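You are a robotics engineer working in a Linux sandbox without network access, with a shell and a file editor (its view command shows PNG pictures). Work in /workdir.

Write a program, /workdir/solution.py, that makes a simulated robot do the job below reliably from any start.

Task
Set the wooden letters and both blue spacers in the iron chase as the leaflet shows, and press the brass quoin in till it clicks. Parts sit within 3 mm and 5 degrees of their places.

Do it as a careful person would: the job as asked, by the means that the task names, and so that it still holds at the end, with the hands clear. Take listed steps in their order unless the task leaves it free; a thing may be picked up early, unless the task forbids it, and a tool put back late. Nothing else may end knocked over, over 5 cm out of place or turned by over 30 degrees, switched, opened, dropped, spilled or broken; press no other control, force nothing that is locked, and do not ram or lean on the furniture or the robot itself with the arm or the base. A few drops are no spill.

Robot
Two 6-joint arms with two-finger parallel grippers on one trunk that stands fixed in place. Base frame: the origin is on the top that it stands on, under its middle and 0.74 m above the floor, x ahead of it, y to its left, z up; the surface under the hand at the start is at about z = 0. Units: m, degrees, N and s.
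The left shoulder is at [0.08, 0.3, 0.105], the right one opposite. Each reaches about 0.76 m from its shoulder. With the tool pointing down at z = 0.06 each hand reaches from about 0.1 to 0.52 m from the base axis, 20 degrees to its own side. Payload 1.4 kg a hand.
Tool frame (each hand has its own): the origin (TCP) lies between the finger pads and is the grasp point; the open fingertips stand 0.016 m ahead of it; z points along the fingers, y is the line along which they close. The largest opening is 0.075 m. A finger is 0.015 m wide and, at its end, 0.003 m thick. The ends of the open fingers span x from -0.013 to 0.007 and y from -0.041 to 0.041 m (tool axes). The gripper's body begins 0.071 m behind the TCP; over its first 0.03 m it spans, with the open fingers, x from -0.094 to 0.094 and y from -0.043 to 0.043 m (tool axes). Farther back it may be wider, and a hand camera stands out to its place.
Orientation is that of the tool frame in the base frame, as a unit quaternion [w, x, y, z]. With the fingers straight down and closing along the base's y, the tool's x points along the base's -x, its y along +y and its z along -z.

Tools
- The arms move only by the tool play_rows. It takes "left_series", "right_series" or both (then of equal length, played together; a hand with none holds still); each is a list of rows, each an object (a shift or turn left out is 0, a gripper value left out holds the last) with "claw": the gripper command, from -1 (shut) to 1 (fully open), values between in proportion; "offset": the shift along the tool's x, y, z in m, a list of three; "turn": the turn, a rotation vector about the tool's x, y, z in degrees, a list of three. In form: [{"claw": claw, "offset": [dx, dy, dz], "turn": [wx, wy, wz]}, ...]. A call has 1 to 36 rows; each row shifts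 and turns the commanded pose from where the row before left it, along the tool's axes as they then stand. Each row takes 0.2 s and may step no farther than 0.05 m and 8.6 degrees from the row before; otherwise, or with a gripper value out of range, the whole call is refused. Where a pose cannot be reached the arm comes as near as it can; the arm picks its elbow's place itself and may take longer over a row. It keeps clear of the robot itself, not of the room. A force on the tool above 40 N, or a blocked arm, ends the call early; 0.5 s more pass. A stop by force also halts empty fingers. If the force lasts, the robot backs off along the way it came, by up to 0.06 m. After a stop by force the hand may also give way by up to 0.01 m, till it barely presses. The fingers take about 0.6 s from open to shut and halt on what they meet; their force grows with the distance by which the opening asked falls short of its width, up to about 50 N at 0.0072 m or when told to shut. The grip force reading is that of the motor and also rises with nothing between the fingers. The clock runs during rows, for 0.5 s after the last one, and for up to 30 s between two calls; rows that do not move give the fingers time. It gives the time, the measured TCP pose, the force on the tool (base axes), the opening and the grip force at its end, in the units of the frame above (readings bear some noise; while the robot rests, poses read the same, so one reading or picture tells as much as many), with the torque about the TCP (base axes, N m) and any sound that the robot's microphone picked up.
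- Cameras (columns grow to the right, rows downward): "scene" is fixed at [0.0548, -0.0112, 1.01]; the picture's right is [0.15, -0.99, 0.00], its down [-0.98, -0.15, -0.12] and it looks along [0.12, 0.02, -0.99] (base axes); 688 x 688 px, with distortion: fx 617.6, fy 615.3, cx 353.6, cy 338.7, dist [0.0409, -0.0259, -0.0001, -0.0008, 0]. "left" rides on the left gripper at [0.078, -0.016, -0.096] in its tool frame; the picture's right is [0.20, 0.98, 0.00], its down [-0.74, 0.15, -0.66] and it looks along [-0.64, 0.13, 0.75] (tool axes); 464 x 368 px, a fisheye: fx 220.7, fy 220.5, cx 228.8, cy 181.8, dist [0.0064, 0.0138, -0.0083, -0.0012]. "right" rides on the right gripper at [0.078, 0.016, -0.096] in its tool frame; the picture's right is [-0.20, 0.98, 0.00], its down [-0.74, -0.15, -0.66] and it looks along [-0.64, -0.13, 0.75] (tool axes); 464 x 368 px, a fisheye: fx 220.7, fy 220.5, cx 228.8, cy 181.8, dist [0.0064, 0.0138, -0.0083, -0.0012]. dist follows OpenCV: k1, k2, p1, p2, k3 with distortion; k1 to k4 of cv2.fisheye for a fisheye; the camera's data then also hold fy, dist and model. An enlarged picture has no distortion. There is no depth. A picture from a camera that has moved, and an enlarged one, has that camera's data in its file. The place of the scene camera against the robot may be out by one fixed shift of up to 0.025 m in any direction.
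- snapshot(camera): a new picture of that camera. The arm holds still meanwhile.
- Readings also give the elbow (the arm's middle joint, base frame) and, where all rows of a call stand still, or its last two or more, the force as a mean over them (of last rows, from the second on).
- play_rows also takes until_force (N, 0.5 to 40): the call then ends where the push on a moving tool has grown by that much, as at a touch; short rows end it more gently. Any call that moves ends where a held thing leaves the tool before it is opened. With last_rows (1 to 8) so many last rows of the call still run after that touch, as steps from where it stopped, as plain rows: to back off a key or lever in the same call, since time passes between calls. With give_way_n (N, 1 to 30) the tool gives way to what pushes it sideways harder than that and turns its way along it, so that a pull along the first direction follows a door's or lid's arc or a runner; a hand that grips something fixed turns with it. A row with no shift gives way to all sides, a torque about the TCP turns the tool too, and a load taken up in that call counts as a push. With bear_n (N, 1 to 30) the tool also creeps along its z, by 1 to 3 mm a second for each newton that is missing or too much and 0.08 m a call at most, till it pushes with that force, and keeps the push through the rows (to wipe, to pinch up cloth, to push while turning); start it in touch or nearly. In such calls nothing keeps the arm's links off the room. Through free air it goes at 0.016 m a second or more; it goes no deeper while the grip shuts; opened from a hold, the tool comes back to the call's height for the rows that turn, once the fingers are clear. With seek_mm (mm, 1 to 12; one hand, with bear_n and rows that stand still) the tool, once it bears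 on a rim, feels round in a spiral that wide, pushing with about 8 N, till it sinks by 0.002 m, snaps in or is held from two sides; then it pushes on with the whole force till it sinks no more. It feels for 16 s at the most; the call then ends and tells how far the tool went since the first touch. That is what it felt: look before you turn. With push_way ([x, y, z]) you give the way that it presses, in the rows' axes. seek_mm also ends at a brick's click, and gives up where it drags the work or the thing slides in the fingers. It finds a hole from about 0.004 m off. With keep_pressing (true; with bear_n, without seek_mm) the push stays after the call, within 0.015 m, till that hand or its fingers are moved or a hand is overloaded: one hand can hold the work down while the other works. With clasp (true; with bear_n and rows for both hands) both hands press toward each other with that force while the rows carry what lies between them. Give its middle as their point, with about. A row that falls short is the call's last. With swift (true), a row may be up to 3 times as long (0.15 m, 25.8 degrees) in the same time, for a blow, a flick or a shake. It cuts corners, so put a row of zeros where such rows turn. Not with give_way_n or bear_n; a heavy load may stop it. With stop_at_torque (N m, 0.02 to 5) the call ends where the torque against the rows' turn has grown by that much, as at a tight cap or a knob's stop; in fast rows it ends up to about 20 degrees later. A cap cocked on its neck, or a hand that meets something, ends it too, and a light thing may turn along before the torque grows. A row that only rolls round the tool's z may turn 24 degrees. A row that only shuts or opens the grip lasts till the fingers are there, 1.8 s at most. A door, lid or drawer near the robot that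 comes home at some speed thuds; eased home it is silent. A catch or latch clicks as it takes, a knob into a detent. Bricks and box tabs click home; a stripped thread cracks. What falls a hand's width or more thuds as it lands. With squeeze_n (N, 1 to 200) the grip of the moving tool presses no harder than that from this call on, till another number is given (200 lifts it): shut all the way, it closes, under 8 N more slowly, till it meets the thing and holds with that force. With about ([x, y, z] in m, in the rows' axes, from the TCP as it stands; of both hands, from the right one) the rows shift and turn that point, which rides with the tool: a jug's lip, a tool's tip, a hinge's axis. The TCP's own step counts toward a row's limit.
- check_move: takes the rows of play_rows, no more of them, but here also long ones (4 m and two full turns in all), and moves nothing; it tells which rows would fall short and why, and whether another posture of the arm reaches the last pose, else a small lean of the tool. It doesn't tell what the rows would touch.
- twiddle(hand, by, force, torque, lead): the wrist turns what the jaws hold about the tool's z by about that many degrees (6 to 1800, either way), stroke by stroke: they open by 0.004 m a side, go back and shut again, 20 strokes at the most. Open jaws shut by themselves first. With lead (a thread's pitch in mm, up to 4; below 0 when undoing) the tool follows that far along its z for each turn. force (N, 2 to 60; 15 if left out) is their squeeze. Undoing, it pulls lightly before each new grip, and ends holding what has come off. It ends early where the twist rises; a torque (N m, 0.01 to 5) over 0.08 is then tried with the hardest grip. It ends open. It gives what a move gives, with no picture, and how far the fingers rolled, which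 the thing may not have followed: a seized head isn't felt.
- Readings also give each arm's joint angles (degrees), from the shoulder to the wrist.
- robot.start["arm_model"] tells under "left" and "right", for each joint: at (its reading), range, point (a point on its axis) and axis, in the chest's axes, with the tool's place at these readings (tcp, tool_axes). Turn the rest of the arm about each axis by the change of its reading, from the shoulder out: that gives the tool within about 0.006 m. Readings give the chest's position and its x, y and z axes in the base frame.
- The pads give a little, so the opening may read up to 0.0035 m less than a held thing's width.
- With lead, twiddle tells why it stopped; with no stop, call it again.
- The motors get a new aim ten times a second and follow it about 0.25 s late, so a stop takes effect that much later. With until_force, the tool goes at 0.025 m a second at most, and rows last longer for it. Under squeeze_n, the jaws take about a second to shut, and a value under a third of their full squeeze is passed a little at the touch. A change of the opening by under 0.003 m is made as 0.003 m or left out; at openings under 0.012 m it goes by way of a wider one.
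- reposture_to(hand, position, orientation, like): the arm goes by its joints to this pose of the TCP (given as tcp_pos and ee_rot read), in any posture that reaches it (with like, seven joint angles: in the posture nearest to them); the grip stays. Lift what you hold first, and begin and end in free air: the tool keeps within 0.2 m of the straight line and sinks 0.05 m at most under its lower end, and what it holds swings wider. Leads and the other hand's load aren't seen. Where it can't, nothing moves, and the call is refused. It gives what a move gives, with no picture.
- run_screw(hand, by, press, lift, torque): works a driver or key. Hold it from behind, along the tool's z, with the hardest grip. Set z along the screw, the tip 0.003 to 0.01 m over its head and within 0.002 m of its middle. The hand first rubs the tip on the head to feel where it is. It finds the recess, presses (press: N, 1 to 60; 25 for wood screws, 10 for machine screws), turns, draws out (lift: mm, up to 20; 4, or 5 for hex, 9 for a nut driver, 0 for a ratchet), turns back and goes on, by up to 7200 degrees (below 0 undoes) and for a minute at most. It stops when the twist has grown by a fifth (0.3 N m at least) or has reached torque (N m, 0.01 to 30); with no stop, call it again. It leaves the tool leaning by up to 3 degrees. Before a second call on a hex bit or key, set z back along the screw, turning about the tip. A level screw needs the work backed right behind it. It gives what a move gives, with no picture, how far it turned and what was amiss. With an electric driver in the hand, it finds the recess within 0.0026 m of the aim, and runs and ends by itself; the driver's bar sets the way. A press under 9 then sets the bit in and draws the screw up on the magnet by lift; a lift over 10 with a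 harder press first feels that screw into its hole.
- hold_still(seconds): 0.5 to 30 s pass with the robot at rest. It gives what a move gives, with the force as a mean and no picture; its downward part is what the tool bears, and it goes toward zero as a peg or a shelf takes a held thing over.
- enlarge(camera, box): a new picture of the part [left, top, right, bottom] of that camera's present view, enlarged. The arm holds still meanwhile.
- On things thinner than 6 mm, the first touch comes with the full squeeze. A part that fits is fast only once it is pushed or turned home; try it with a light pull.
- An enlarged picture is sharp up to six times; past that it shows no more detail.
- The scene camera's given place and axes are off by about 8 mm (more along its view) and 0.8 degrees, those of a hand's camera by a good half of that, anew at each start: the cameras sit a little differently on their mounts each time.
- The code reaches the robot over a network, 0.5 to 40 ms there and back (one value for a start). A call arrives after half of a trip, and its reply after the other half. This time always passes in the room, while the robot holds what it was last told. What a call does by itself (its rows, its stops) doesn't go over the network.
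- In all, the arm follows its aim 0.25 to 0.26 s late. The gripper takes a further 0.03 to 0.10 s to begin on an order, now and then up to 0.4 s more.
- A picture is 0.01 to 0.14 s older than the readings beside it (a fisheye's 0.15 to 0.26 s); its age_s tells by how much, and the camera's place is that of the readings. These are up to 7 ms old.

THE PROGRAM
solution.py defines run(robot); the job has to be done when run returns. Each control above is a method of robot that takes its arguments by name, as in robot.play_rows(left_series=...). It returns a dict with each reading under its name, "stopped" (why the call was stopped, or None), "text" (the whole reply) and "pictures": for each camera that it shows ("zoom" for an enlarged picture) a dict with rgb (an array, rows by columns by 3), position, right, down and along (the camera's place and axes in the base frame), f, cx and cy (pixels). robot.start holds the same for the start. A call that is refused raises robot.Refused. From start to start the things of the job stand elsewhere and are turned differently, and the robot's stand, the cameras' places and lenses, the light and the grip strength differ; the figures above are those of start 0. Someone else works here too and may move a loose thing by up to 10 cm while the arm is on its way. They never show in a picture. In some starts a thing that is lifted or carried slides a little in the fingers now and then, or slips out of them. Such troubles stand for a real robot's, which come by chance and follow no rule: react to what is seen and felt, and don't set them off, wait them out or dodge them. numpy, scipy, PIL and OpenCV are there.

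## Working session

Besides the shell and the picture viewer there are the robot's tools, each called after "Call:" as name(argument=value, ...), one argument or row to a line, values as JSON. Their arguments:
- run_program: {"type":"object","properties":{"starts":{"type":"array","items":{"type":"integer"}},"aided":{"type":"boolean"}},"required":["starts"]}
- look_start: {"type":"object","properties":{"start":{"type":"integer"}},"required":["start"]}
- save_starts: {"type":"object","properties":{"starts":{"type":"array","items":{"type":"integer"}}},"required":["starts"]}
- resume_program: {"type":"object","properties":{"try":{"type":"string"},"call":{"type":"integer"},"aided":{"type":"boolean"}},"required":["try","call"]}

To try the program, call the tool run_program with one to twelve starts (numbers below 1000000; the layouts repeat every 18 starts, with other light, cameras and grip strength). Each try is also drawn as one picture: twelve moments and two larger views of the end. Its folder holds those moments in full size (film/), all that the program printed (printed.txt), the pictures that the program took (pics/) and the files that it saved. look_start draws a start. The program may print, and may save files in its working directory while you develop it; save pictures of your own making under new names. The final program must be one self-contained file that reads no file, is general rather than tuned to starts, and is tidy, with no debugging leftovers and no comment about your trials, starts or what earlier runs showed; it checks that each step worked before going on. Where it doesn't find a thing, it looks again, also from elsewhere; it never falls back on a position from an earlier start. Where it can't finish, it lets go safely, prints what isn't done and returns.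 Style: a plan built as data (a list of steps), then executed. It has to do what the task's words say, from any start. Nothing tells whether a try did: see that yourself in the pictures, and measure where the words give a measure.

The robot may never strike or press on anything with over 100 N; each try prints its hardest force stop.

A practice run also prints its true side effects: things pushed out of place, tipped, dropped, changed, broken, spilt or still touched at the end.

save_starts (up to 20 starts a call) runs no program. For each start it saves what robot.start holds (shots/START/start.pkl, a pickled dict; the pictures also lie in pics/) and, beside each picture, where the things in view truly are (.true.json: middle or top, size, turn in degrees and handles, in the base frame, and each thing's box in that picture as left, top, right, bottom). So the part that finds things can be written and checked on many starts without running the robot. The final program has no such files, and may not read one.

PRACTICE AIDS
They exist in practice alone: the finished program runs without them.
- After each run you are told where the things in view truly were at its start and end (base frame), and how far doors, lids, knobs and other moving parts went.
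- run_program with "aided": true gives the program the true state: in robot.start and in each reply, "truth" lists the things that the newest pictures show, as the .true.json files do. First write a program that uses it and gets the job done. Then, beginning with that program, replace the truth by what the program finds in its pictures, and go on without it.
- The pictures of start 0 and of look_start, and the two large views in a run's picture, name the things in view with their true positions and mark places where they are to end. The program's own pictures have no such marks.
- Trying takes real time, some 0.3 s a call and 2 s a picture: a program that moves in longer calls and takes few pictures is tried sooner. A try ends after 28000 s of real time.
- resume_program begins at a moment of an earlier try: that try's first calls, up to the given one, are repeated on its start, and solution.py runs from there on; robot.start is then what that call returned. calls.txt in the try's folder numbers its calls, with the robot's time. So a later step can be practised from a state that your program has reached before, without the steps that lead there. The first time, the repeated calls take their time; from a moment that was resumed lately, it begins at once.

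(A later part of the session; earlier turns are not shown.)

```bash
cd /workdir && cat src/g_job.py; cat dev/z_debug.py dev/inj_drop.py dev/sum.sh
```

```text
# ------------------------------------------------------------------ the job

CRUISE = 0.073          # on the way, the TCP is this high at least
CLEAR = 0.045           # and so is every bit of the hand and its load
SLOW = 0.012            # metres a row, near things
HOVER = RIM - FLOOR + 3 * MM
HARDEST_PRESS = 34      # newtons
ASIDE = READY + [20 * DEG, 0, 0, 0, 0, 0]
HIDING_PLACES = [(x, side * y) for x, y in [(0.22, 0.42), (0.38, 0.4), (0.4, 0.15), (0.15, 0.12)] for side in (-1, 1)]


def squared(part):
    """A part in the tool frame, as the shut fingers centre it and turn it flat to their pads."""
    axis = max(part.pose[:3, :3].T, key=lambda axis: abs(axis[1]))
    turn = Rotation.align_vectors([(0, np.sign(axis[1]), 0)], [axis])[0].as_rotvec()
    middle = part.corners.mean(0)
    return Part(part.kind, pose(middle * (1, 0, 1), turn) @ pose(-middle) @ part.pose)


def backed_off(tool, by):
    """The pose lifted along the planes of the finger pads."""
    return pose((UP - tool[:3, 1] * tool[2, 1]) * by) @ tool


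def aloft(arm, tool):
    """The pose raised so that it passes over everything on the table."""
    return raised(tool, max(CRUISE - tool[2, 3], CLEAR - apply(tool, arm.outline)[:, 2].min(), 0))


class Compositor:
    def __init__(self, robot):
        self.robot = robot
        self.arms = [Arm(robot, side) for side in ("left", "right")]
        self.bench = Bench(robot)
        self.planner = Planner(self.bench, self.arms)
        self.locked = False

    # getting about

    def rise(self, arm):
        if arm.aim is None:
            arm.take_aim()
        above = aloft(arm, arm.tool)
        if above[2, 3] > arm.tool[2, 3] + 5 * MM:
            arm.go(above, 0.02)

    def head_for(self, arm, q):
        """Goes up, and on to where the way to the joints q is straight and free."""
        self.rise(arm)
        if arm.parked:
            arm.glide(ASIDE)
        for stop in self.planner.route(arm, q) if self.bench.surveyed else []:
            arm.glide(stop)

    def travel(self, arm, goal):
        """Goes to above the goal, once the other arm is out of the way."""
        self.park(self.arms[arm is self.arms[0]])
        above = aloft(arm, goal)
        self.head_for(arm, arm.solve(above)[0])
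        arm.go(above)

    def park(self, arm):
        if not arm.parked:
            folded = np.r_[min(arm.links[0], ASIDE[0]), READY[1:]]
            self.head_for(arm, folded)
            arm.glide(folded)
            arm.glide(PARKED)

    def settle(self, arm, goal, measure, slack):
        """Brings the hand to a goal that is measured anew after each move. The slack is along the tool's axes."""
        for _ in range(4):
            arm.go(goal(), SLOW)
            measure()
            miss = np.max(np.abs(gap(np.eye(4), inv(goal()) @ arm.tool)) / slack)
            if miss < 1:
                break
        if miss > 2.5:
            raise Trouble(f"the {arm.side} hand did not get to its place")

    # looking

    def see(self, arm, part):
        """Measures the hand and a part that stands on the bench against each other."""
        things = self.bench.things
        seen = fit_part(part, ON_TABLE, arm.look(things).behind(t for t in things if t is not part))
        if seen.match < 0.3:
            self.bench.loose.remove(part)
            self.bench.doubted.append(part.centre)
            raise Trouble(f"the {part.kind} is not where it was")
        part.pose = seen.pose

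    def see_held(self, arm):
        """Measures where the hand is, and whether the part has slid in its fingers. Gives the part's pose.
        Distance from the camera is seen poorly, so only a slide that shows in the picture is believed."""
        view, held = arm.look(self.bench.things).view, arm.held
        if arm.opening < 5 * MM:
            raise Trouble(f"the {held.kind} has slipped out of the fingers")
        fingers = [solid_moved(solid, np.eye(4), 0.5 * MM) for solid in gripper_shape(arm.opening).solids]
        shot = Shot(view, arm.mount, fingers).behind(Part(t.kind, inv(arm.tool) @ t.pose) for t in self.bench.things)
        seen = fit_part(held, [0, 0, 4 * MM, 0, 0, 0], shot)
        if seen.match < 0.5 or norm(seen.centre - held.centre) > 5 * MM:
            free = [fit_part(held, np.array([MM, 0, 1.5 * MM, 0, 2 * DEG, 0]) * k, shot) for k in (2, 6)]
            seen = max(seen, *free, key=lambda part: part.match)
        if seen.match < 0.35:
            raise Trouble(f"the {held.kind} has shifted in the fingers")
        if norm(shot.pixels(seen.corners) - shot.pixels(held.corners), axis=1).mean() > 2.8:
            arm.held = seen
        return arm.tool @ arm.held.pose

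    def look_at(self, place, yaw):
        """A picture of a place from a hand that stands a little off it; none if no hand can get there."""
        way = self.planner.best_pose([flat(*place[:2], yaw, 0.085) @ pose((-0.04, 0, 0)) @ DOWN], WIDEST)
        if not way:
            return []
        arm, tool = way
        arm.open(WIDEST)
        self.travel(arm, tool)
        return [arm.look(self.bench.things)]

    def search(self):
        """Looks for lacking parts where the scene camera can't see, and at odd patches from all sides."""
        bench = self.bench
        for place in HIDING_PLACES:
            if not bench.odd and any(map(bench.lacks, ROW)):
                for shot in self.look_at(place, np.sign(place[1]) * 45 * DEG):
                    bench.scan(TopView(shot), lambda _: shot)
        for shot, guesses in bench.odd:
            best = max(guesses, key=rating)
            if bench.lacks(best.kind):
                x, y, _ = min(best.pose[:3, :3].T, key=lambda axis: abs(axis[2]))
                shots = [shot.behind(bench.things) for yaw in np.arctan2(y, x) + YAWS[::3]
                         for shot in self.look_at(best.centre, yaw)]
                bench.examine(guesses, [shot, *shots])

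    # handling parts

    def take(self, move):
        arm, part, grip = move.arm, move.part, move.grip
        arm.open(grip.opening)
        self.travel(arm, part.pose @ grip.tool)
        self.see(arm, part)
        spare = (grip.opening - grip.width) / 2
        for height, slack in (16 * MM, [3 * MM, spare / 2, 5 * MM]), (0, [2 * MM, spare / 2, 1.7 * MM]):
            self.settle(arm, lambda: backed_off(part.pose @ grip.tool, height), partial(self.see, arm, part),
                        np.r_[slack, [3 * DEG] * 3])
        arm.open(0)
        self.bench.loose.remove(part)
        if not -4.5 * MM < arm.opening - grip.width < 2 * MM:
            arm.open(grip.opening)
            self.bench.doubted.append(part.centre)
            raise Trouble(f"the fingers did not close on the {part.kind}")
        arm.held = squared(Part(part.kind, inv(arm.tool) @ part.pose))
        self.rise(arm)
        self.see_held(arm)

    def carry(self, arm, goal, slack):
        """Brings the held part to a pose in free air."""
        self.settle(arm, lambda: goal @ inv(arm.held.pose), partial(self.see_held, arm), slack)

    def lower(self, arm, goal):
        """Brings the held part towards a pose where it may touch things. Gives the pose it has come to."""
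        arm.go(goal @ inv(arm.held.pose), SLOW / 2, touching=True)
        return self.see_held(arm)

    def shove(self, arm, goal):
        """Pushes the held part along the chase, and the row before it, till it stands at the goal."""
        way = -self.bench.chase.pose[:3, 0]
        at = self.lower(arm, pose(way * 1.5 * MM) @ goal)
        for _ in range(4):
            if self.bench.along(at) < self.bench.along(goal) + 0.7 * MM:
                break
            arm.push(way * 2.5 * MM)
            at = self.see_held(arm)

    def release(self, arm, opening):
        arm.go(arm.tool, touching=True)
        arm.held = None
        arm.open(opening)
        self.rise(arm)

    def put_down(self, arm, goal, opening):
        self.travel(arm, goal @ inv(arm.held.pose))
        self.see_held(arm)
        self.carry(arm, raised(goal, 6 * MM), np.r_[[6 * MM] * 3, [4 * DEG] * 3])
        if self.lower(arm, raised(goal, -MM))[2, 3] > goal[2, 3] + 6 * MM:
            raise Trouble(f"the {arm.held.kind} did not get down to the table")
        self.release(arm, opening)

    def set_in(self, arm, seat, opening):
        """Lowers the held part into the chase and packs it against the row. A part that
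        has no room to spare packs the row first, and goes down along its neighbour."""
        bench, kind = self.bench, arm.held.kind
        axis, across = bench.chase.pose[:3, :2].T
        packed = pose(axis * (PLACES[len(bench.row)] - bench.along(seat))) @ seat
        tight = bench.along(seat) + WIDTHS[kind] / 2 > WELL_HALF[0] - 3 * MM
        self.travel(arm, seat @ inv(arm.held.pose))
        self.see_held(arm)
        self.carry(arm, raised(seat, HOVER + 14 * MM), np.r_[2.5 * MM, 3 * MM, 5 * MM, [4 * DEG] * 3])
        for offset in np.array([0, 0, 1.2, -1.2, 2.4, -2.4]) * MM:
            aside = pose(across * offset)
            self.carry(arm, aside @ raised(seat, HOVER), np.r_[2.5 * MM, 0.8 * MM, 2 * MM, [1.5 * DEG] * 3])
            if tight:
                self.shove(arm, aside @ raised(packed, HOVER))
            if self.lower(arm, aside @ (pose(-axis * MM) @ packed if tight else seat))[2, 3] < RIM - 3 * MM:
                break
        else:
            raise Trouble(f"the {kind} did not go into the chase")
        if not tight:
            self.shove(arm, raised(packed, 0.7 * MM))
        x = bench.along(arm.tool @ arm.held.pose)
        self.release(arm, opening)
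        bench.row.append(Part(kind, pose(axis * (x - bench.along(seat))) @ seat))

    def let_go(self, arm):
        """Puts what the hand still holds down on the table, by feel."""
        arm.open(0)
        if arm.opening > 5 * MM:
            tool = self.planner.refuge(arm)
            self.planner.failed.append((arm, tool))
            self.travel(arm, tool)
            arm.go(tool, SLOW, touching=True)
            self.release(arm, arm.opening + 12 * MM)
        arm.held = None

    # the steps of the plan

    def calibrate(self):
        """Each camera is fitted to its fingers, against another background if need be."""
        for arm in self.arms:
            for swing in 0, -20, -40, -70:
                if not arm.calibrated:
                    if swing:
                        arm.glide(READY + [swing * DEG, 0, 0, 0, 0, 0])
                    arm.calibrate()

    def find_hand(self, arm):
        """Learns where the hand truly is, from three looks at the chase and the parts."""
        side, (x, y) = np.sign(arm.points[0, 1]), self.bench.chase.pose[:2, 3]
        arm.forget()
        for dx, dy, yaw in (-0.02, 0.05, -70), (-0.07, 0.02, 0), (0.04, 0.1, -110):
            self.travel(arm, flat(x + dx, np.clip(side * y + dy, 0, 0.2) * side, side * yaw * DEG, 0.1) @ DOWN)
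            arm.look(self.bench.things)

    def fill(self):
        """Brings the next part of the row one move nearer to its place."""
        bench, kind = self.bench, ROW[len(self.bench.row)]
        if bench.odd or all(part.kind != kind for part in bench.loose):
            known = len(bench.parts)
            self.search()
            if len(bench.parts) > known:
                return
        if all(part.kind != kind for part in bench.loose):
            raise Trouble(f"the {kind} was not found")
        move = self.planner.next_move()
        tool = move.part.pose @ move.grip.tool
        try:
            self.take(move)
            tool = move.goal @ move.grip.tool
            (self.set_in if move.into_chase else self.put_down)(move.arm, move.goal, move.grip.opening)
        except Trouble:
            self.planner.failed.append((move.arm, tool))
            raise

    def lock(self):
        """Presses on the quoin with the shut fingertips, ever harder, till it clicks."""
        quoin, tip = self.bench.row[-1], pose(-TIP_CORNERS.mean(0))
        over = apply(quoin.pose, (0, 0, BODY + 8 * MM))
        way = self.planner.best_pose([pose(over, (0, 0, yaw)) @ DOWN @ tip for yaw in YAWS], 0, quoin)
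        if not way:
            raise Trouble("no hand can reach the quoin")
        arm, tool = way
        self.planner.failed.append(way)
        arm.open(0)
        self.travel(arm, tool)
        arm.look(self.bench.things)
        for height in 6 * MM, -3 * MM:
            self.settle(arm, lambda: raised(tool, height), partial(arm.look, self.bench.things),
                        np.r_[1.2 * MM, 1.2 * MM, 2 * MM, [2 * DEG] * 3])
        reply = arm.go(raised(tool, -10 * MM), SLOW / 2, touching=True)
        for _ in range(20):
            self.locked = any(sound in reply.get("heard", "") for sound in ("snap", "click"))
            if self.locked or norm(reply[arm.side + "_contact_force"]) > HARDEST_PRESS:
                break
            reply = arm.push(-3 * MM * UP)
        arm.go(tool, SLOW, touching=True)
        if not self.locked:
            raise Trouble("the quoin did not click")

    def stand_back(self):
        """Sets down what is still held, takes the hands away and looks the bench over."""
        for arm in self.arms:
            if arm.held:
                self.let_go(arm)
        for arm in self.arms:
            self.park(arm)
        if self.bench.chase:
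            self.bench.survey()

    def give_up(self):
        """Lowers what is still held straight down till it touches, and leaves it there."""
        for arm in self.arms:
            if arm.held:
                rows = [{"offset": (arm.read[2, :3] * -0.005).tolist()}] * 30
                arm.note(self.robot.play_rows(**{arm.side + "_series": rows}, until_force=12))
                arm.open(arm.opening + 12 * MM)
                arm.take_aim()


@dataclass
class Step:
    name: str
    act: callable
    done: callable
    tries: int


def make_plan(job):
    bench = job.bench
    return [Step("fit the hand cameras", job.calibrate, lambda: all(arm.calibrated for arm in job.arms), 2),
            Step("find the chase", bench.find_chase, lambda: bench.chase, 3),
            *(Step(f"find the {arm.side} hand", partial(job.find_hand, arm), lambda arm=arm: arm.trust >= 2, 6)
              for arm in job.arms),
            *(Step(f"set the {kind} in place {place}", job.fill, lambda place=place: len(bench.row) >= place, 16)
              for place, kind in enumerate(ROW, 1)),
            Step("press the quoin in", job.lock, lambda: job.locked, 3)]


def run(robot):
    """Always works on the first step that is not done, and looks the bench over after each."""
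    def attempt(name, act):
        try:
            act()
        except (Trouble, robot.Refused) as trouble:
            print(f"{name}: {trouble}")
            return False
        return True

    job = Compositor(robot)
    plan = make_plan(job)
    while (to_do := [step for step in plan if not step.done()]) and to_do[0].tries and not job.locked:
        to_do[0].tries -= 1
        attempt(to_do[0].name, to_do[0].act)
        if not any(attempt("stand back", job.stand_back) for _ in range(3)):
            attempt("let go", job.give_up)
            break
    left = [step.name for step in plan if not step.done()]
    print("Not done: " + ", ".join(left) if left else "Done.")


# ---- development hooks
import time, pickle, traceback
np.set_printoptions(precision=2,suppress=True,linewidth=200)
U6=np.r_[[1000]*3,[1/DEG]*3];DBG=dict(n=0,pic=0,t=0,last=None,truth=None,job=None,shift=np.zeros(3))
REC=dict(glides=[],looks=[],zooms=[],held=[],calls=[])
Part.middle=property(lambda s:s.corners.mean(0))
_fit=fit
def fit(*a):
    r=DBG['fit']=_fit(*a);return r
def _kind(name): return 'spacer' if 'spacer' in name else 'quoin' if 'quoin' in name else name[7].upper() if 'letter' in name else None
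def say(*a): print(f"[{DBG['n']:3d} {DBG['t']:5.1f} p{DBG['pic']}]",*a,file=LOG,flush=True)
LOG=open("dbg.txt","w")
class Spy:
    def __init__(s,r): s._r=r;s.start=r.start;s.Refused=r.Refused
    def __getattr__(s,name):
        def call(**k):
            try:r=getattr(s._r,name)(**k)
            except s.Refused as e:
                say('REFUSED',name,e);raise
            DBG['n']+=1;DBG['t']=r.get('time_s',DBG['t']);DBG['last']=r
            if name in('snapshot','enlarge'):
                DBG['pic']+=1
                if 'truth' in r:DBG['truth']=r['truth']
            else:REC['calls'].append((DBG['n'],name,{a:b for a,b in r.items() if a not in('pictures','text','truth')}))
            odd=[l for l in r['text'].split('\n') if not l.startswith(('time_s','left_','right_','chest','left joints','right joints'))]
            if name not in('snapshot','enlarge') and (odd or r['stopped']):say('NOTE',name,r['stopped'],odd,)
            return r
        return call
def wrapm(cls,name,after=None,before=None):
    old=getattr(cls,name)
    def new(s,*a,**k):
        b=before(s,*a,**k) if before else None
        r=old(s,*a,**k)
        if after:after(s,r,b,*a,**k)
        return r
    setattr(cls,name,new)
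def _truths():
    t=DBG['truth'];t=t['things'] if isinstance(t,dict) else t
    return [x for x in t or [] if _kind(x['name'])]
def _true(p):
    c=[x for x in _truths() if _kind(x['name'])==p.kind]
    if not c:return ''
    x=min(c,key=lambda x:norm(p.middle-DBG['shift']-x['centre']))
    return f"TRUE err {(p.middle-DBG['shift']-x['centre'])*1000} yaw {wrap(2*(yaw_of(p.pose)-x['yaw']*DEG))/2/DEG:.1f} tilt {x['tilt']}"
def _meta(v):return {k:x for k,x in v.picture.items() if k!='rgb'}
def _pl(ps):return [(p.kind,p.pose.copy()) for p in ps]
def _loc(s,r,b,things,*a,**k):
    view=r.view;r=DBG['fit'].match
    say('  locate',s.side[0],round(r,2),gap(b[0],s.tool)*U6)
    REC['looks'].append(dict(n=DBG['n'],pic=DBG['pic'],meta=_meta(view),side=s.side,mount=s.mount,tool=s.tool,tool0=b[0],errors0=b[1],cov0=b[2],links=s.links,opening=s.opening,held=s.held and _pl([s.held])[0],things=_pl(things),truth=_truths(),match=r,shift=DBG['shift']))
wrapm(Arm,'look',_loc,lambda s,*a,**k:(s.tool,s.errors,s.cov))
wrapm(Arm,'glide',lambda s,r,b,q,*a,**k:REC['glides'].append(dict(n=DBG['n'],side=s.side,q=q,links0=b[0],motors0=b[1],aim0=b[2],aim=s.aim,motors=s.motors,F=r[s.side+'_contact_force'],M=r[s.side+'_moment'],pace=a,read=s.read)),lambda s,*a,**k:(s.links,s.motors,s.aim))
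wrapm(Arm,'go',lambda s,r,b,g,*a,**k:say('  go',s.side[0],g[:3,3]*1000,'miss',gap(g,s.tool)*U6,'F',r[s.side+'_contact_force']))
wrapm(Arm,'open',lambda s,r,b,w:say('  open',round(w*1000,1),s.opening*1000,DBG['last'][s.side+'_grip_force']))
def _held(s,r,b,arm,*a,**k):
    r=arm.tool@arm.held.pose;T=inv(s.bench.chase.pose)@r;say('  held',arm.held.kind,round(arm.held.match,2),'slid',gap(b,arm.held.pose)*U6,'in chase',T[:3,3]*1000,rotvec(T@flat(0,0,-np.pi*round(yaw_of(T)/np.pi)))/DEG,_true(Part(arm.held.kind,r)))
wrapm(Compositor,'see_held',_held,lambda s,arm,*a,**k:arm.held.pose)
wrapm(Compositor,'see',lambda s,r,b,arm,p,*a,**k:say('  see',p.kind,gap(b,p.pose)*U6),lambda s,arm,p,*a,**k:p.pose)
def _move(s,m,b):
    i=len(s.bench.row);say('PLAN',i,m.part.kind,'direct' if m.into_chase else 'stopover',m.arm.side,'cost',round(m.cost,2),round(m.grip.cost,2),'w',round(m.grip.width*1000),'from',m.part.pose[:3,3]*1000,round(yaw_of(m.part.pose)/DEG),'to',m.goal[:3,3]*1000,round(yaw_of(m.goal)/DEG),'up',m.part.pose[2,:3].round(1),m.goal[2,:3].round(1),'t',round(time.time()-b,1))
wrapm(Planner,'next_move',_move,lambda s:time.time())
wrapm(Planner,'route',lambda s,r,b,*a:r and say('  via',len(r)))
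wrapm(Arm,'push',lambda s,r,b,d:say('  push',s.side[0],d*1000,'F',r[s.side+'_contact_force']))
wrapm(Bench,'zoom',lambda s,r,b,*a:REC['zooms'].append(dict(n=DBG['n'],pic=DBG['pic'],meta=_meta(r.view),camera=r.camera,things=_pl(s.things) if s.chase else [],truth=_truths())))
wrapm(Bench,'overview',lambda s,r,b,*a:(DBG.update(all=_truths()),REC['zooms'].append(dict(n=DBG['n'],pic=DBG['pic'],meta=_meta(s.top.shot.view),camera=s.top.shot.camera,things=_pl(s.things) if s.chase else [],truth=_truths(),overview=True))))
def _survey(s,r,b,*a,**k):
    say('SURVEY loose',[(p.kind,round(float(p.match),2)) for p in s.loose],'odd',[[(g.kind,round(float(rating(g)),2)) for g in o[1]] for o in s.odd]);say('  row',[(p.kind,round(float(p.match),2),*((inv(s.chase.pose)@p.pose)[:2,3]*1000-[-108.9+1000*(sum(WIDTHS[k] for k in ROW[:i])+WIDTHS[p.kind]/2),0]).round(1).tolist()) for i,p in enumerate(s.row)])
    T=DBG.get('all')
    if T and not DBG['shift'].any():
        d=[p.middle-x['centre'] for p in s.loose for x in T if _kind(x['name'])==p.kind and norm(p.middle-x['centre'])<0.05 and norm(p.middle-s.chase.pose[:3,3])<0.2]
        DBG['shift']=np.r_[np.median(d,0)[:2],0];say('shift',DBG['shift']*1000,'chase',s.chase.pose[:3,3]*1000,yaw_of(s.chase.pose)/DEG)
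    if T:
        odd=[(x['name'],x['centre'],x['yaw'],x['tilt']) for x in T if x['tilt'] or not any(p.kind==_kind(x['name']) and norm(p.middle-DBG['shift']-x['centre'])<0.008 for p in s.things[1:])]
        if odd:say('  UNSEEN',odd)
wrapm(Bench,'survey',_survey)
def _exam(s,r,b,guesses,shots):
    say('EXAMINE',len(shots),[(p.kind,round(float(p.match),2),round(float(p.paint),2),p.pose[2,:3].round(2).tolist(),_true(p)) for p in s.parts if p not in b])
    REC.setdefault('exams',[]).append(dict(n=DBG['n'],guesses=_pl(guesses),shots=[(x.view.picture,x.camera,x.solids) for x in shots],truth=_truths(),shift=DBG['shift'],chase=s.chase.pose))
wrapm(Bench,'examine',_exam,lambda s,*a:s.parts)
#INJECT
_Trouble_init=Trouble.__init__
def _ti(s,*a): _Trouble_init(s,*a);say('TROUBLE',*a)
Trouble.__init__=_ti
_run=run
def run(robot):
    t=time.time()
    try:_run(Spy(robot))
    except Exception:print(traceback.format_exc());say(traceback.format_exc())
    import resource;say('END',round(time.time()-t),round(time.process_time()),'MB',resource.getrusage(0).ru_maxrss>>10)
    pickle.dump(REC,open('rec.pkl','wb'))
_sh=Compositor.see_held;INJ=dict(n=0,rng=None,moves=0)
def _see_held(s,arm):
    r=_sh(s,arm)
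    if INJ['rng'] is None:INJ['rng']=np.random.default_rng(int(abs(s.bench.chase.pose[:2,3].sum())*1e6))
    g=INJ['rng']
    if INJ['n']<4 and arm.tool[2,3]>0.055 and arm.tool[2,2]<-0.85 and g.random()<0.16:
        INJ['n']+=1
        for _ in range(50):
            T=pose((*g.uniform(-0.03,0.03,2),0))@arm.tool;T[2,3]=g.uniform(0.075,0.1)
            T=T@pose(turn=(g.uniform(-40,40)*DEG,g.uniform(-55,38)*DEG,0))
            if s.planner.strain(arm,T,0.06)<2:break
        else:T=arm.tool
        arm.go(T);arm.open(arm.opening+0.015)
        say('INJECT drop',arm.held.kind,T[:3,3]*1000)
        raise Trouble('dropped')
    return r
Compositor.see_held=_see_held
#!/bin/bash
# dev/sum.sh 019
for d in /workdir/runs/$1_start*; do echo "== $d"; grep -hE "UNSEEN|TROUBLE|EXAMINE|INJECT|Traceback|NOTE|REFUSED|UNSEEN|END|Error|stopover|roll|aside" $d/dbg.txt | cut -c1-${2:-220}; grep -h "  row" $d/dbg.txt | tail -1 | cut -c1-400; tail -1 $d/printed.txt | cut -c1-200; done
```

```bash
cd /workdir && tail -45 runs/026_start7/dbg.txt | cut -c1-330; cat dev/t39.py dev/t38.py dev/lib.py
```

```text
[237 383.3 p109]   via 2
[240 394.4 p109]   go l [ 37.52 158.22  85.  ] miss [-0.54 -2.03  3.16 -0.23  0.17 -0.75] F [1.5, -1.2, 1.1]
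[241 394.4 p110]   locate l 0.84 [ 1.05  1.01 -0.01  0.24 -0.35  0.11]
[241 394.4 p110] EXAMINE 3 [('E', 0.71, 0.0, [-0.03, -0.03, -1.0], 'TRUE err [ 0.51  1.64 -1.67] yaw -35.9 tilt 90')]
[245 403.8 p112] SURVEY loose [('quoin', 1.0), ('A', 0.89), ('F', 0.96), ('G', 0.89), ('L', 0.82), ('R', 0.79), ('I', 0.68), ('spacer', 0.73), ('E', 0.71)] odd []
[245 403.8 p112]   row [('spacer', 0.94, 0.1, -0.0)]
[245 403.8 p112]   UNSEEN [('letter e block', [0.078, 0.171, 0.011], -137.0, 90)]
[245 403.8 p112] PLAN 1 E stopover left cost 35.8 7.04 w 22 from [ 77.46 160.72  20.72] 7 to [85.34 87.   18.  ] -120 up [-0. -0. -1.] [ 0. -1.  0.] t 16.1
[246 418.9 p112]   open 27.7 27.3 0.0
[247 423.1 p112]   via 1
[249 428.2 p112]   go l [ 83.99 160.93  73.  ] miss [ 1.12  0.29  0.7  -0.03 -0.39 -0.52] F [1.4, -1.5, 0.1]
[250 428.2 p113]   locate l 0.66 [ 0.84 -0.9  -0.56 -0.25 -0.24  0.  ]
[250 428.2 p113]   see E [-1.35 -0.02  0.    0.   -0.    0.77]
[251 429.2 p113] NOTE play_rows None ["left hand out of reach, approached as far as the arm can: row 2 (row 2: the arm would meet the robot's body; short by 0.004 m and 0.0 degrees)"]
[251 429.2 p113] TROUBLE the left arm stopped: out of reach
[252 429.9 p113]   via 1
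[257 439.3 p115] SURVEY loose [('quoin', 1.0), ('A', 0.89), ('F', 0.96), ('G', 0.89), ('L', 0.82), ('R', 0.79), ('I', 0.68), ('spacer', 0.73), ('E', 0.71)] odd []
[257 439.3 p115]   row [('spacer', 0.92, 0.1, -0.0)]
[257 439.3 p115]   UNSEEN [('letter e block', [0.078, 0.171, 0.011], -137.0, 90)]
[257 439.3 p115] PLAN 1 E stopover left cost 35.88 6.24 w 22 from [ 76.11 160.7   20.72] 8 to [85.34 87.   18.  ] 60 up [-0. -0. -1.] [0. 1. 0.] t 14.4
[258 453.6 p115]   open 27.7 27.3 0.0
[260 461.9 p115] NOTE play_rows None ["left hand out of reach, approached as far as the arm can: row 17 (row 17: the arm would meet the robot's body; short by 0.006 m and 4.0 degrees)"]
[260 461.9 p115] TROUBLE the left arm stopped: out of reach
[265 471.4 p117] SURVEY loose [('quoin', 1.0), ('A', 0.89), ('F', 0.96), ('G', 0.89), ('L', 0.82), ('R', 0.79), ('I', 0.68), ('spacer', 0.73), ('E', 0.71)] odd []
[265 471.4 p117]   row [('spacer', 0.96, 0.1, -0.0)]
[265 471.4 p117]   UNSEEN [('letter e block', [0.078, 0.171, 0.011], -137.0, 90)]
[265 471.4 p117] PLAN 1 E stopover left cost 37.88 6.24 w 22 from [ 76.11 160.7   20.72] 8 to [85.34 87.   18.  ] 60 up [-0. -0. -1.] [0. 1. 0.] t 16.9
[266 486.2 p117]   open 27.7 27.3 0.0
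[268 494.5 p117] NOTE play_rows None ["left hand out of reach, approached as far as the arm can: row 17 (row 17: the arm would meet the robot's body; short by 0.006 m and 4.0 degrees)"]
[268 494.5 p117] TROUBLE the left arm stopped: out of reach
[273 504.0 p119] SURVEY loose [('quoin', 1.0), ('A', 0.89), ('F', 0.96), ('G', 0.89), ('L', 0.82), ('R', 0.79), ('I', 0.68), ('spacer', 0.73), ('E', 0.71)] odd []
[273 504.0 p119]   row [('spacer', 0.95, 0.1, -0.0)]
[273 504.0 p119]   UNSEEN [('letter e block', [0.078, 0.171, 0.011], -137.0, 90)]
[273 504.0 p119] PLAN 1 E stopover left cost 38.05 7.04 w 22 from [ 76.11 160.7   20.72] 8 to [85.34 87.   18.  ] -120 up [-0. -0. -1.] [ 0. -1.  0.] t 15.9
[274 519.1 p119]   open 27.7 27.3 0.0
[275 523.2 p119]   via 1
[277 528.6 p119]   go l [ 82.63 161.    73.  ] miss [ 1.81 -0.5   0.41 -0.31 -0.53 -0.11] F [1.9, -1.9, 0.0]
[278 528.6 p120]   locate l 0.67 [ 0.23 -0.51 -0.37 -0.14 -0.1  -0.06]
[278 528.6 p120]   see E [-0.02  0.08  0.   -0.    0.    0.16]
[279 529.4 p120] NOTE play_rows None ["left hand out of reach, approached as far as the arm can: row 1 (row 1: the arm would meet the robot's body; short by 0.005 m and 1.0 degrees)"]
[279 529.4 p120] TROUBLE the left arm stopped: out of reach
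[279 529.4 p120] REFUSED reposture_to it found no way there; nothing moved
[279 529.4 p120] REFUSED reposture_to it found no way there; nothing moved
[279 529.4 p120] REFUSED reposture_to it found no way there; nothing moved
[279 529.4 p120] END 334 89 MB 233
exec(open('dev/lib.py').read())
import os
runs=sys.argv[1:];out=[]
for run in runs:
    rec=load(run);last=None
    for i,e in enumerate(rec.get('exams',[])):
        G=[Part(*g) for g in e['guesses']]
        tr=min([t for t in e['truth'] if kind_of(t['name'])==G[0].kind] or [None],key=lambda t:t and norm(G[0].centre-e['shift']-t['centre']))
        if last is not None and norm(G[0].centre-last)<0.012 and tr and tr['centre']==lt:continue
        last=G[0].centre;lt=tr and tr['centre']
        shots=[Shot(View(p),c,s) for p,c,s in e['shots']]
        b=Bench(None);b.chase=Part('chase',e['chase']);t0=time.time();found=[]
        for g,flip,k in product(G,(0,np.pi),range(4)):
            p=g.turned((flip,0,0)).turned((0,k*np.pi/2,0)).set_on(*g.centre[:2],FLOOR*b.on_chase(g))
            found.append(fit_part(p,FALLEN,*shots))
        found.sort(key=rating,reverse=True)
        print(run,i,len(shots),G[0].kind,'tilt',tr and tr['tilt'],'t',round(time.time()-t0,1))
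        for p in found[:3]:print('    ',round(p.match,2),round(p.paint,2),p.pose[2,:3].round(2),'tilt',round(np.degrees(np.arccos(p.pose[2,2]))),tr and (p.middle-e['shift']-tr['centre'])*1000,flush=True)
exec(open('dev/lib.py').read())
rec=load(sys.argv[1]);e=rec['exams'][int(sys.argv[2])]
shots=[Shot(View(p),c,s) for p,c,s in e['shots']]
G=[Part(*g) for g in e['guesses']]
tr=[t for t in e['truth'] if kind_of(t['name'])==G[0].kind];print(tr,e['shift'])
rows=[]
for g in G:
    print(g.kind,g.centre,g.pose[2,:3].round(2))
    ims=[]
    for s in shots:
        sh=g.shape;im=draw(s.view,sh.edges[s.shows(sh)],inv(s.camera),scale=3)
        u,v=(s.pixels(g.centre[None])[0]*3).astype(int);h=int(s.view.f[0]*3*0.045/norm(s.camera[:3,3]-g.centre))
        im=cv2.copyMakeBorder(im,900,900,900,900,0)[v+900-h:v+900+h,u+900-h:u+900+h];ims.append(cv2.resize(im,(300,300)))
    rows+=ims
sheet(rows,len(shots))
import glob,pickle,time,sys
for f in sorted(glob.glob('/workdir/src/[a-y]_*.py')): exec(compile(open(f).read(),f,'exec'))
Part.middle=property(lambda s:s.corners.mean(0))
np.set_printoptions(precision=2,suppress=True,linewidth=170)
def draw(view,edges,T,match=None,scale=2,im=None):
    if im is None: im=cv2.resize(view.rgb,None,fx=scale,fy=scale,interpolation=cv2.INTER_CUBIC)
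    if len(edges)==0: return im
    uv=(view.project(apply(T,edges.at))+0.5)*scale-0.5
    for i,p in enumerate(uv):
        col=(0,255,255) if match is None else (0,255,0) if match[i]>0.5 else (255,0,255)
        if np.abs(p).max()<1e4: cv2.circle(im,(int(p[0]*8),int(p[1]*8)),8,col,-1,cv2.LINE_AA,3)
    return im
def sheet(ims,cols,name='pics/a.png',size=None):
    if size: ims=[cv2.resize(i,size,interpolation=cv2.INTER_AREA) for i in ims]
    ims=list(ims)+[ims[0]*0]*(-len(ims)%cols)
    cv2.imwrite(name,np.vstack([np.hstack(ims[i:i+cols]) for i in range(0,len(ims),cols)])[...,::-1])
def kind_of(name): return 'spacer' if 'spacer' in name else 'quoin' if 'quoin' in name else name[7].upper() if 'letter' in name else None
def rpose(r,h):
    q=r[h+'_ee_rot']; return pose(r[h+'_tcp_pos'],Rotation.from_quat([*q[1:],q[0]]).as_matrix())
def plot(x,y,title='',xr=None,yr=None,c=None,size=(250,200),hl=()):
    im=np.full((size[1],size[0],3),255,np.uint8);x=np.asarray(x);y=np.asarray(y)
    xr=xr or (x.min(),x.max());yr=yr or (y.min(),y.max())
    P=lambda a,b:(int((a-xr[0])/(xr[1]-xr[0]+1e-9)*(size[0]-1)),int((yr[1]-b)/(yr[1]-yr[0]+1e-9)*(size[1]-1)))
    cv2.line(im,P(0,yr[0]),P(0,yr[1]),(180,)*3);cv2.line(im,P(xr[0],0),P(xr[1],0),(180,)*3)
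    for h in hl:cv2.line(im,P(xr[0],h),P(xr[1],h),(255,170,170))
    for i,(a,b) in enumerate(zip(x,y)):
        t=0 if c is None else (c[i]-min(c))/(np.ptp(c)+1e-9);cv2.circle(im,P(a,b),2,(int(255*t),60,int(255*(1-t))),-1)
    cv2.putText(im,title,(3,12),0,0.4,(0,0,0));cv2.rectangle(im,(0,0),size,(0,0,0));return im
def load(run):
    rec=pickle.load(open(f'/workdir/runs/{run}/rec.pkl','rb'))
    rec['files']=[None]+[f for f in sorted(glob.glob(f'/workdir/runs/{run}/pics/*.png')) if '/000_' not in f]
    return rec
def view_of(rec,e): return View(dict(e['meta'],rgb=cv2.imread(rec['files'][e['pic']])[...,::-1]))
def overlay(rec,pic,scale=3,crop=True):
    e=[l for l in rec['looks'] if l['pic']==pic][0];v=view_of(rec,e);cam=e['tool']@e['mount']
    sh=sum((Part(*t).shape for t in e['things']),NOTHING)+gripper_shape(e['opening']).moved(e['tool'])
    if e['held']:sh+=Part(e['held'][0],e['tool']@e['held'][1]).shape
    im=draw(v,sh.edges[Shot(v,cam).shows(sh)],inv(cam),scale=scale)
    im=im[70*scale:250*scale,130*scale:330*scale].copy() if crop else im
    cv2.putText(im,str(pic),(5,20),0,0.7,(255,255,0),2);return im
```

```bash
cd /workdir && tail -40 runs/026_start2/dbg.txt | cut -c1-300; cat dev/t34.py dev/t35.py
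```

```text
[631 1056.6 p261]   locate r 0.7 [-0.11  0.36 -0.19  0.04  0.01  0.05]
[631 1056.6 p261] EXAMINE 3 [('F', 0.58, 0.35, [-1.0, -0.03, -0.03], 'TRUE err [ 0.97 -1.   -0.61] yaw -70.4 tilt 90')]
[635 1065.8 p263] SURVEY loose [('quoin', 0.99), ('spacer', 0.88), ('F', 0.58)] odd []
[635 1065.8 p263]   row [('spacer', 0.72, -0.7, 0.0), ('E', 0.71, -0.0, 0.0), ('L', 0.65, -0.1, 0.0), ('I', 0.71, -0.3, 0.0), ('G', 0.81, -0.2, 0.0), ('A', 0.73, -0.6, 0.0), ('R', 0.98, -0.5, 0.0)]
[635 1065.8 p263]   UNSEEN [('letter f block', [0.303, -0.088, 0.025], 170.0, 90)]
[635 1065.8 p263] PLAN 7 F stopover right cost 10.57 7.44 w 36 from [314.07 -72.01  24.67] -80 to [196.  74.   0.] 60 up [-1. -0. -0.] [0. 0. 1.] t 1.3
[636 1068.5 p263]   open 48.0 48.099999999999994 0.0
[638 1077.3 p263]   go r [319.  -94.1  73. ] miss [ 3.37 -1.94  1.67 -0.65 -1.22 -0.55] F [-0.6, -0.3, 1.3]
[639 1077.3 p264]   locate r 0.79 [-0.26 -0.37  0.27 -0.02 -0.11  0.1 ]
[639 1077.3 p264]   see F [ 0.05  1.64  0.    0.    0.   -0.05]
[640 1079.5 p264]   go r [319.48 -92.39  59.25] miss [ 1.61 -1.2   0.28 -0.41 -0.33 -0.04] F [-0.1, -0.7, 1.2]
[641 1079.5 p265]   locate r 0.81 [-0.24 -0.1  -0.56 -0.15 -0.02  0.05]
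[641 1079.5 p265]   see F [-0.07 -0.24  0.    0.   -0.    0.18]
[642 1081.7 p265]   go r [319.03 -92.7   43.26] miss [ 0.73 -0.01 -0.56  0.04  0.23 -0.05] F [0.3, 0.3, 1.4]
[643 1081.7 p266]   locate r 0.81 [-0.3   0.3   0.32  0.06 -0.01  0.05]
[643 1081.7 p266]   see F [-0.11  0.01  0.   -0.   -0.   -0.13]
[644 1083.5 p266]   open 0 34.9 53.0
[645 1085.6 p266]   go r [319.21 -92.13  73.39] miss [-1.63 -0.44 -2.66 -0.14  0.57 -0.03] F [-0.4, 0.5, -1.7]
[646 1085.6 p267]   locate r 0.83 [-0.3  -0.11 -0.31 -0.09  0.02  0.04]
[646 1085.6 p267]   held F 0.77 slid [ 3.03  0.   -6.47  0.   22.21 -0.  ] in chase [58.19 23.1  59.16] [-11.96 112.94   4.51] TRUE err [ 0.38 -0.96  1.62] yaw -82.2 tilt 90
[646 1085.6 p267]   via 1
[648 1094.7 p267]   go r [186.78  58.03 117.82] miss [-0.48 -1.59  1.57  0.29  0.38  0.23] F [2.0, 3.0, 0.6]
[649 1094.7 p268]   locate r 0.35 [0. 0. 0. 0. 0. 0.]
[649 1094.7 p268]   held F 0.77 slid [0. 0. 0. 0. 0. 0.] in chase [-88.92 -92.18 105.29] [ -0.45   0.18 -30.62] TRUE err [-2.88 -2.35  0.69] yaw -0.8 tilt 23
[650 1097.2 p268] NOTE play_rows stopped in row 10 (right hand): the force on the tool passed its limit at 47 N (the readings are from after the stop); the commanded pose is now the measured one ['stops so far: 1, the hardest at 47 N', 'stopped in row 10 (right hand): the force on the tool passed it
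[650 1097.2 p268] TROUBLE the right arm stopped: stopped in row 10 (right hand): the force on the tool passed its limit at 47 N (the readings are from after the stop); the commanded pose is now the measured one
[651 1098.2 p268] NOTE play_rows None ['stops so far: 1, the hardest at 47 N']
[651 1098.2 p268]   open 0 34.9 53.1
[651 1098.2 p268] TROUBLE there is no room to put the F down
[652 1099.3 p268] NOTE play_rows None ['stops so far: 1, the hardest at 47 N']
[652 1099.3 p268]   open 0 34.9 53.3
[652 1099.3 p268] TROUBLE there is no room to put the F down
[653 1100.5 p268] NOTE play_rows None ['stops so far: 1, the hardest at 47 N']
[653 1100.5 p268]   open 0 34.9 53.1
[653 1100.5 p268] TROUBLE there is no room to put the F down
[654 1101.9 p268] NOTE play_rows stopped in row 4 (right hand): the force on the tool changed by as much as was asked; the commanded pose now lies on the row's line, as far along as the tool got ['stops so far: 1, the hardest at 47 N', "stopped in row 4 (right hand): the force on the tool changed by
[655 1103.0 p268] NOTE play_rows None ['stops so far: 1, the hardest at 47 N']
[655 1103.0 p268]   open 46.9 47.0 0.2
[656 1103.8 p268] NOTE reposture_to None ['stops so far: 1, the hardest at 47 N']
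[656 1103.8 p268] END 597 81 MB 246
exec(open('dev/lib.py').read())
import re,collections
D=pickle.load(open('runs/025_start13/self.pkl','rb'))
class R: start=D['start']
arm=Arm(R,'left');oth=Arm(R,'right')
print(arm.points,arm.axes,arm.home)
def joints(a,q):
    T,P=np.eye(4),[]
    for point,axis,angle in zip(a.points,a.axes,q-a.zero):
        P.append(apply(T,point));Rm=cv2.Rodrigues(axis*angle)[0];T=T@pose(point-Rm@point,Rm)
    return np.array(P),T@a.home
print(joints(oth,D['other']))
C=collections.Counter();S=[]
for o in D['out']:
    m=re.search(r'\(row (\d+): ([^;]*); short by ([\d.]+)',o['text'])
    why=m.group(2) if m else 'ok';C[why,o['mode']]+=1
    k=int(m.group(1)) if m else 33
    S.append((why,k,o['qs'],o['lean'],o['mode']))
print(C)
for why,k,qs,lean,mode in S:
    if 'meet' in why and k>10:
        P,T=joints(arm,qs[k]);G=apply(T,gripper_points(0.075))
        line=np.vstack([np.linspace(a,b,12) for a,b in zip(P[1:],P[2:])])
        def near(X,c):
            d=norm(X[:,:2]-c,axis=1);i=d.argmin();return round(d[i]*1000),round(X[i,2]*1000)
        print(why[19:30],mode,lean,'line-post',near(line,(0,0)),'hand-post',near(G,(0,0)),'hand-other',near(G,oth.points[0,:2]),'line-other',near(line,oth.points[0,:2]),'hand-own',near(G,arm.points[0,:2]),(qs[k]/DEG).round())
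exec(open('dev/t34.py').read().split("for why,k,qs,lean,mode in S:")[0].replace('print(','(lambda *a:0)('))
from scipy.optimize import differential_evolution
def feats(q):
    P,T=joints(arm,q);G=apply(T,gripper_points(0.075))[::1]
    G=np.vstack([G[:-len(BODY_POINTS):25],G[-len(BODY_POINTS):]])
    line=np.vstack([np.linspace(a,b,10) for a,b in zip(P[1:],P[2:])])
    return G,line,T
B=[feats(qs[k])+(lean,) for why,k,qs,lean,mode in S if 'meet' in why and k>10]
Fr=[feats(qs[j])+(lean,) for why,k,qs,lean,mode in S if k>13 for j in ([k-3] if 'meet' in why else [33,25] if why=='ok' else [])]
print(len(B),len(Fr))
def rooms(f):
    G,line,T,lean=f
    return [norm(G[:,:2]-arm.points[0,:2],axis=1).min(),norm(G[:,:2]-oth.points[0,:2],axis=1).min(),norm(G[:,:2],axis=1).min(),norm(line[:,:2],axis=1).min(),norm(line[:,:2]-oth.points[0,:2],axis=1).min()]
b=np.array([rooms(f) for f in B]);fr=np.array([rooms(f) for f in Fr])
for th in [(0.075,0.075,0.045,0.08,0.1),(0.075,0.075,0.045,0.09,0),(0.08,0.08,0.05,0.09,0),(0.07,0.07,0.05,0.08,0),(0.09,0.09,0.06,0.09,0)]:
    miss=(b>th).all(1);print(th,'missed',miss.sum(),'excluded free',(fr<th).any(1).sum(),[(B[i][3],(b[i]*1000).round().tolist()) for i in np.flatnonzero(miss)])
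```

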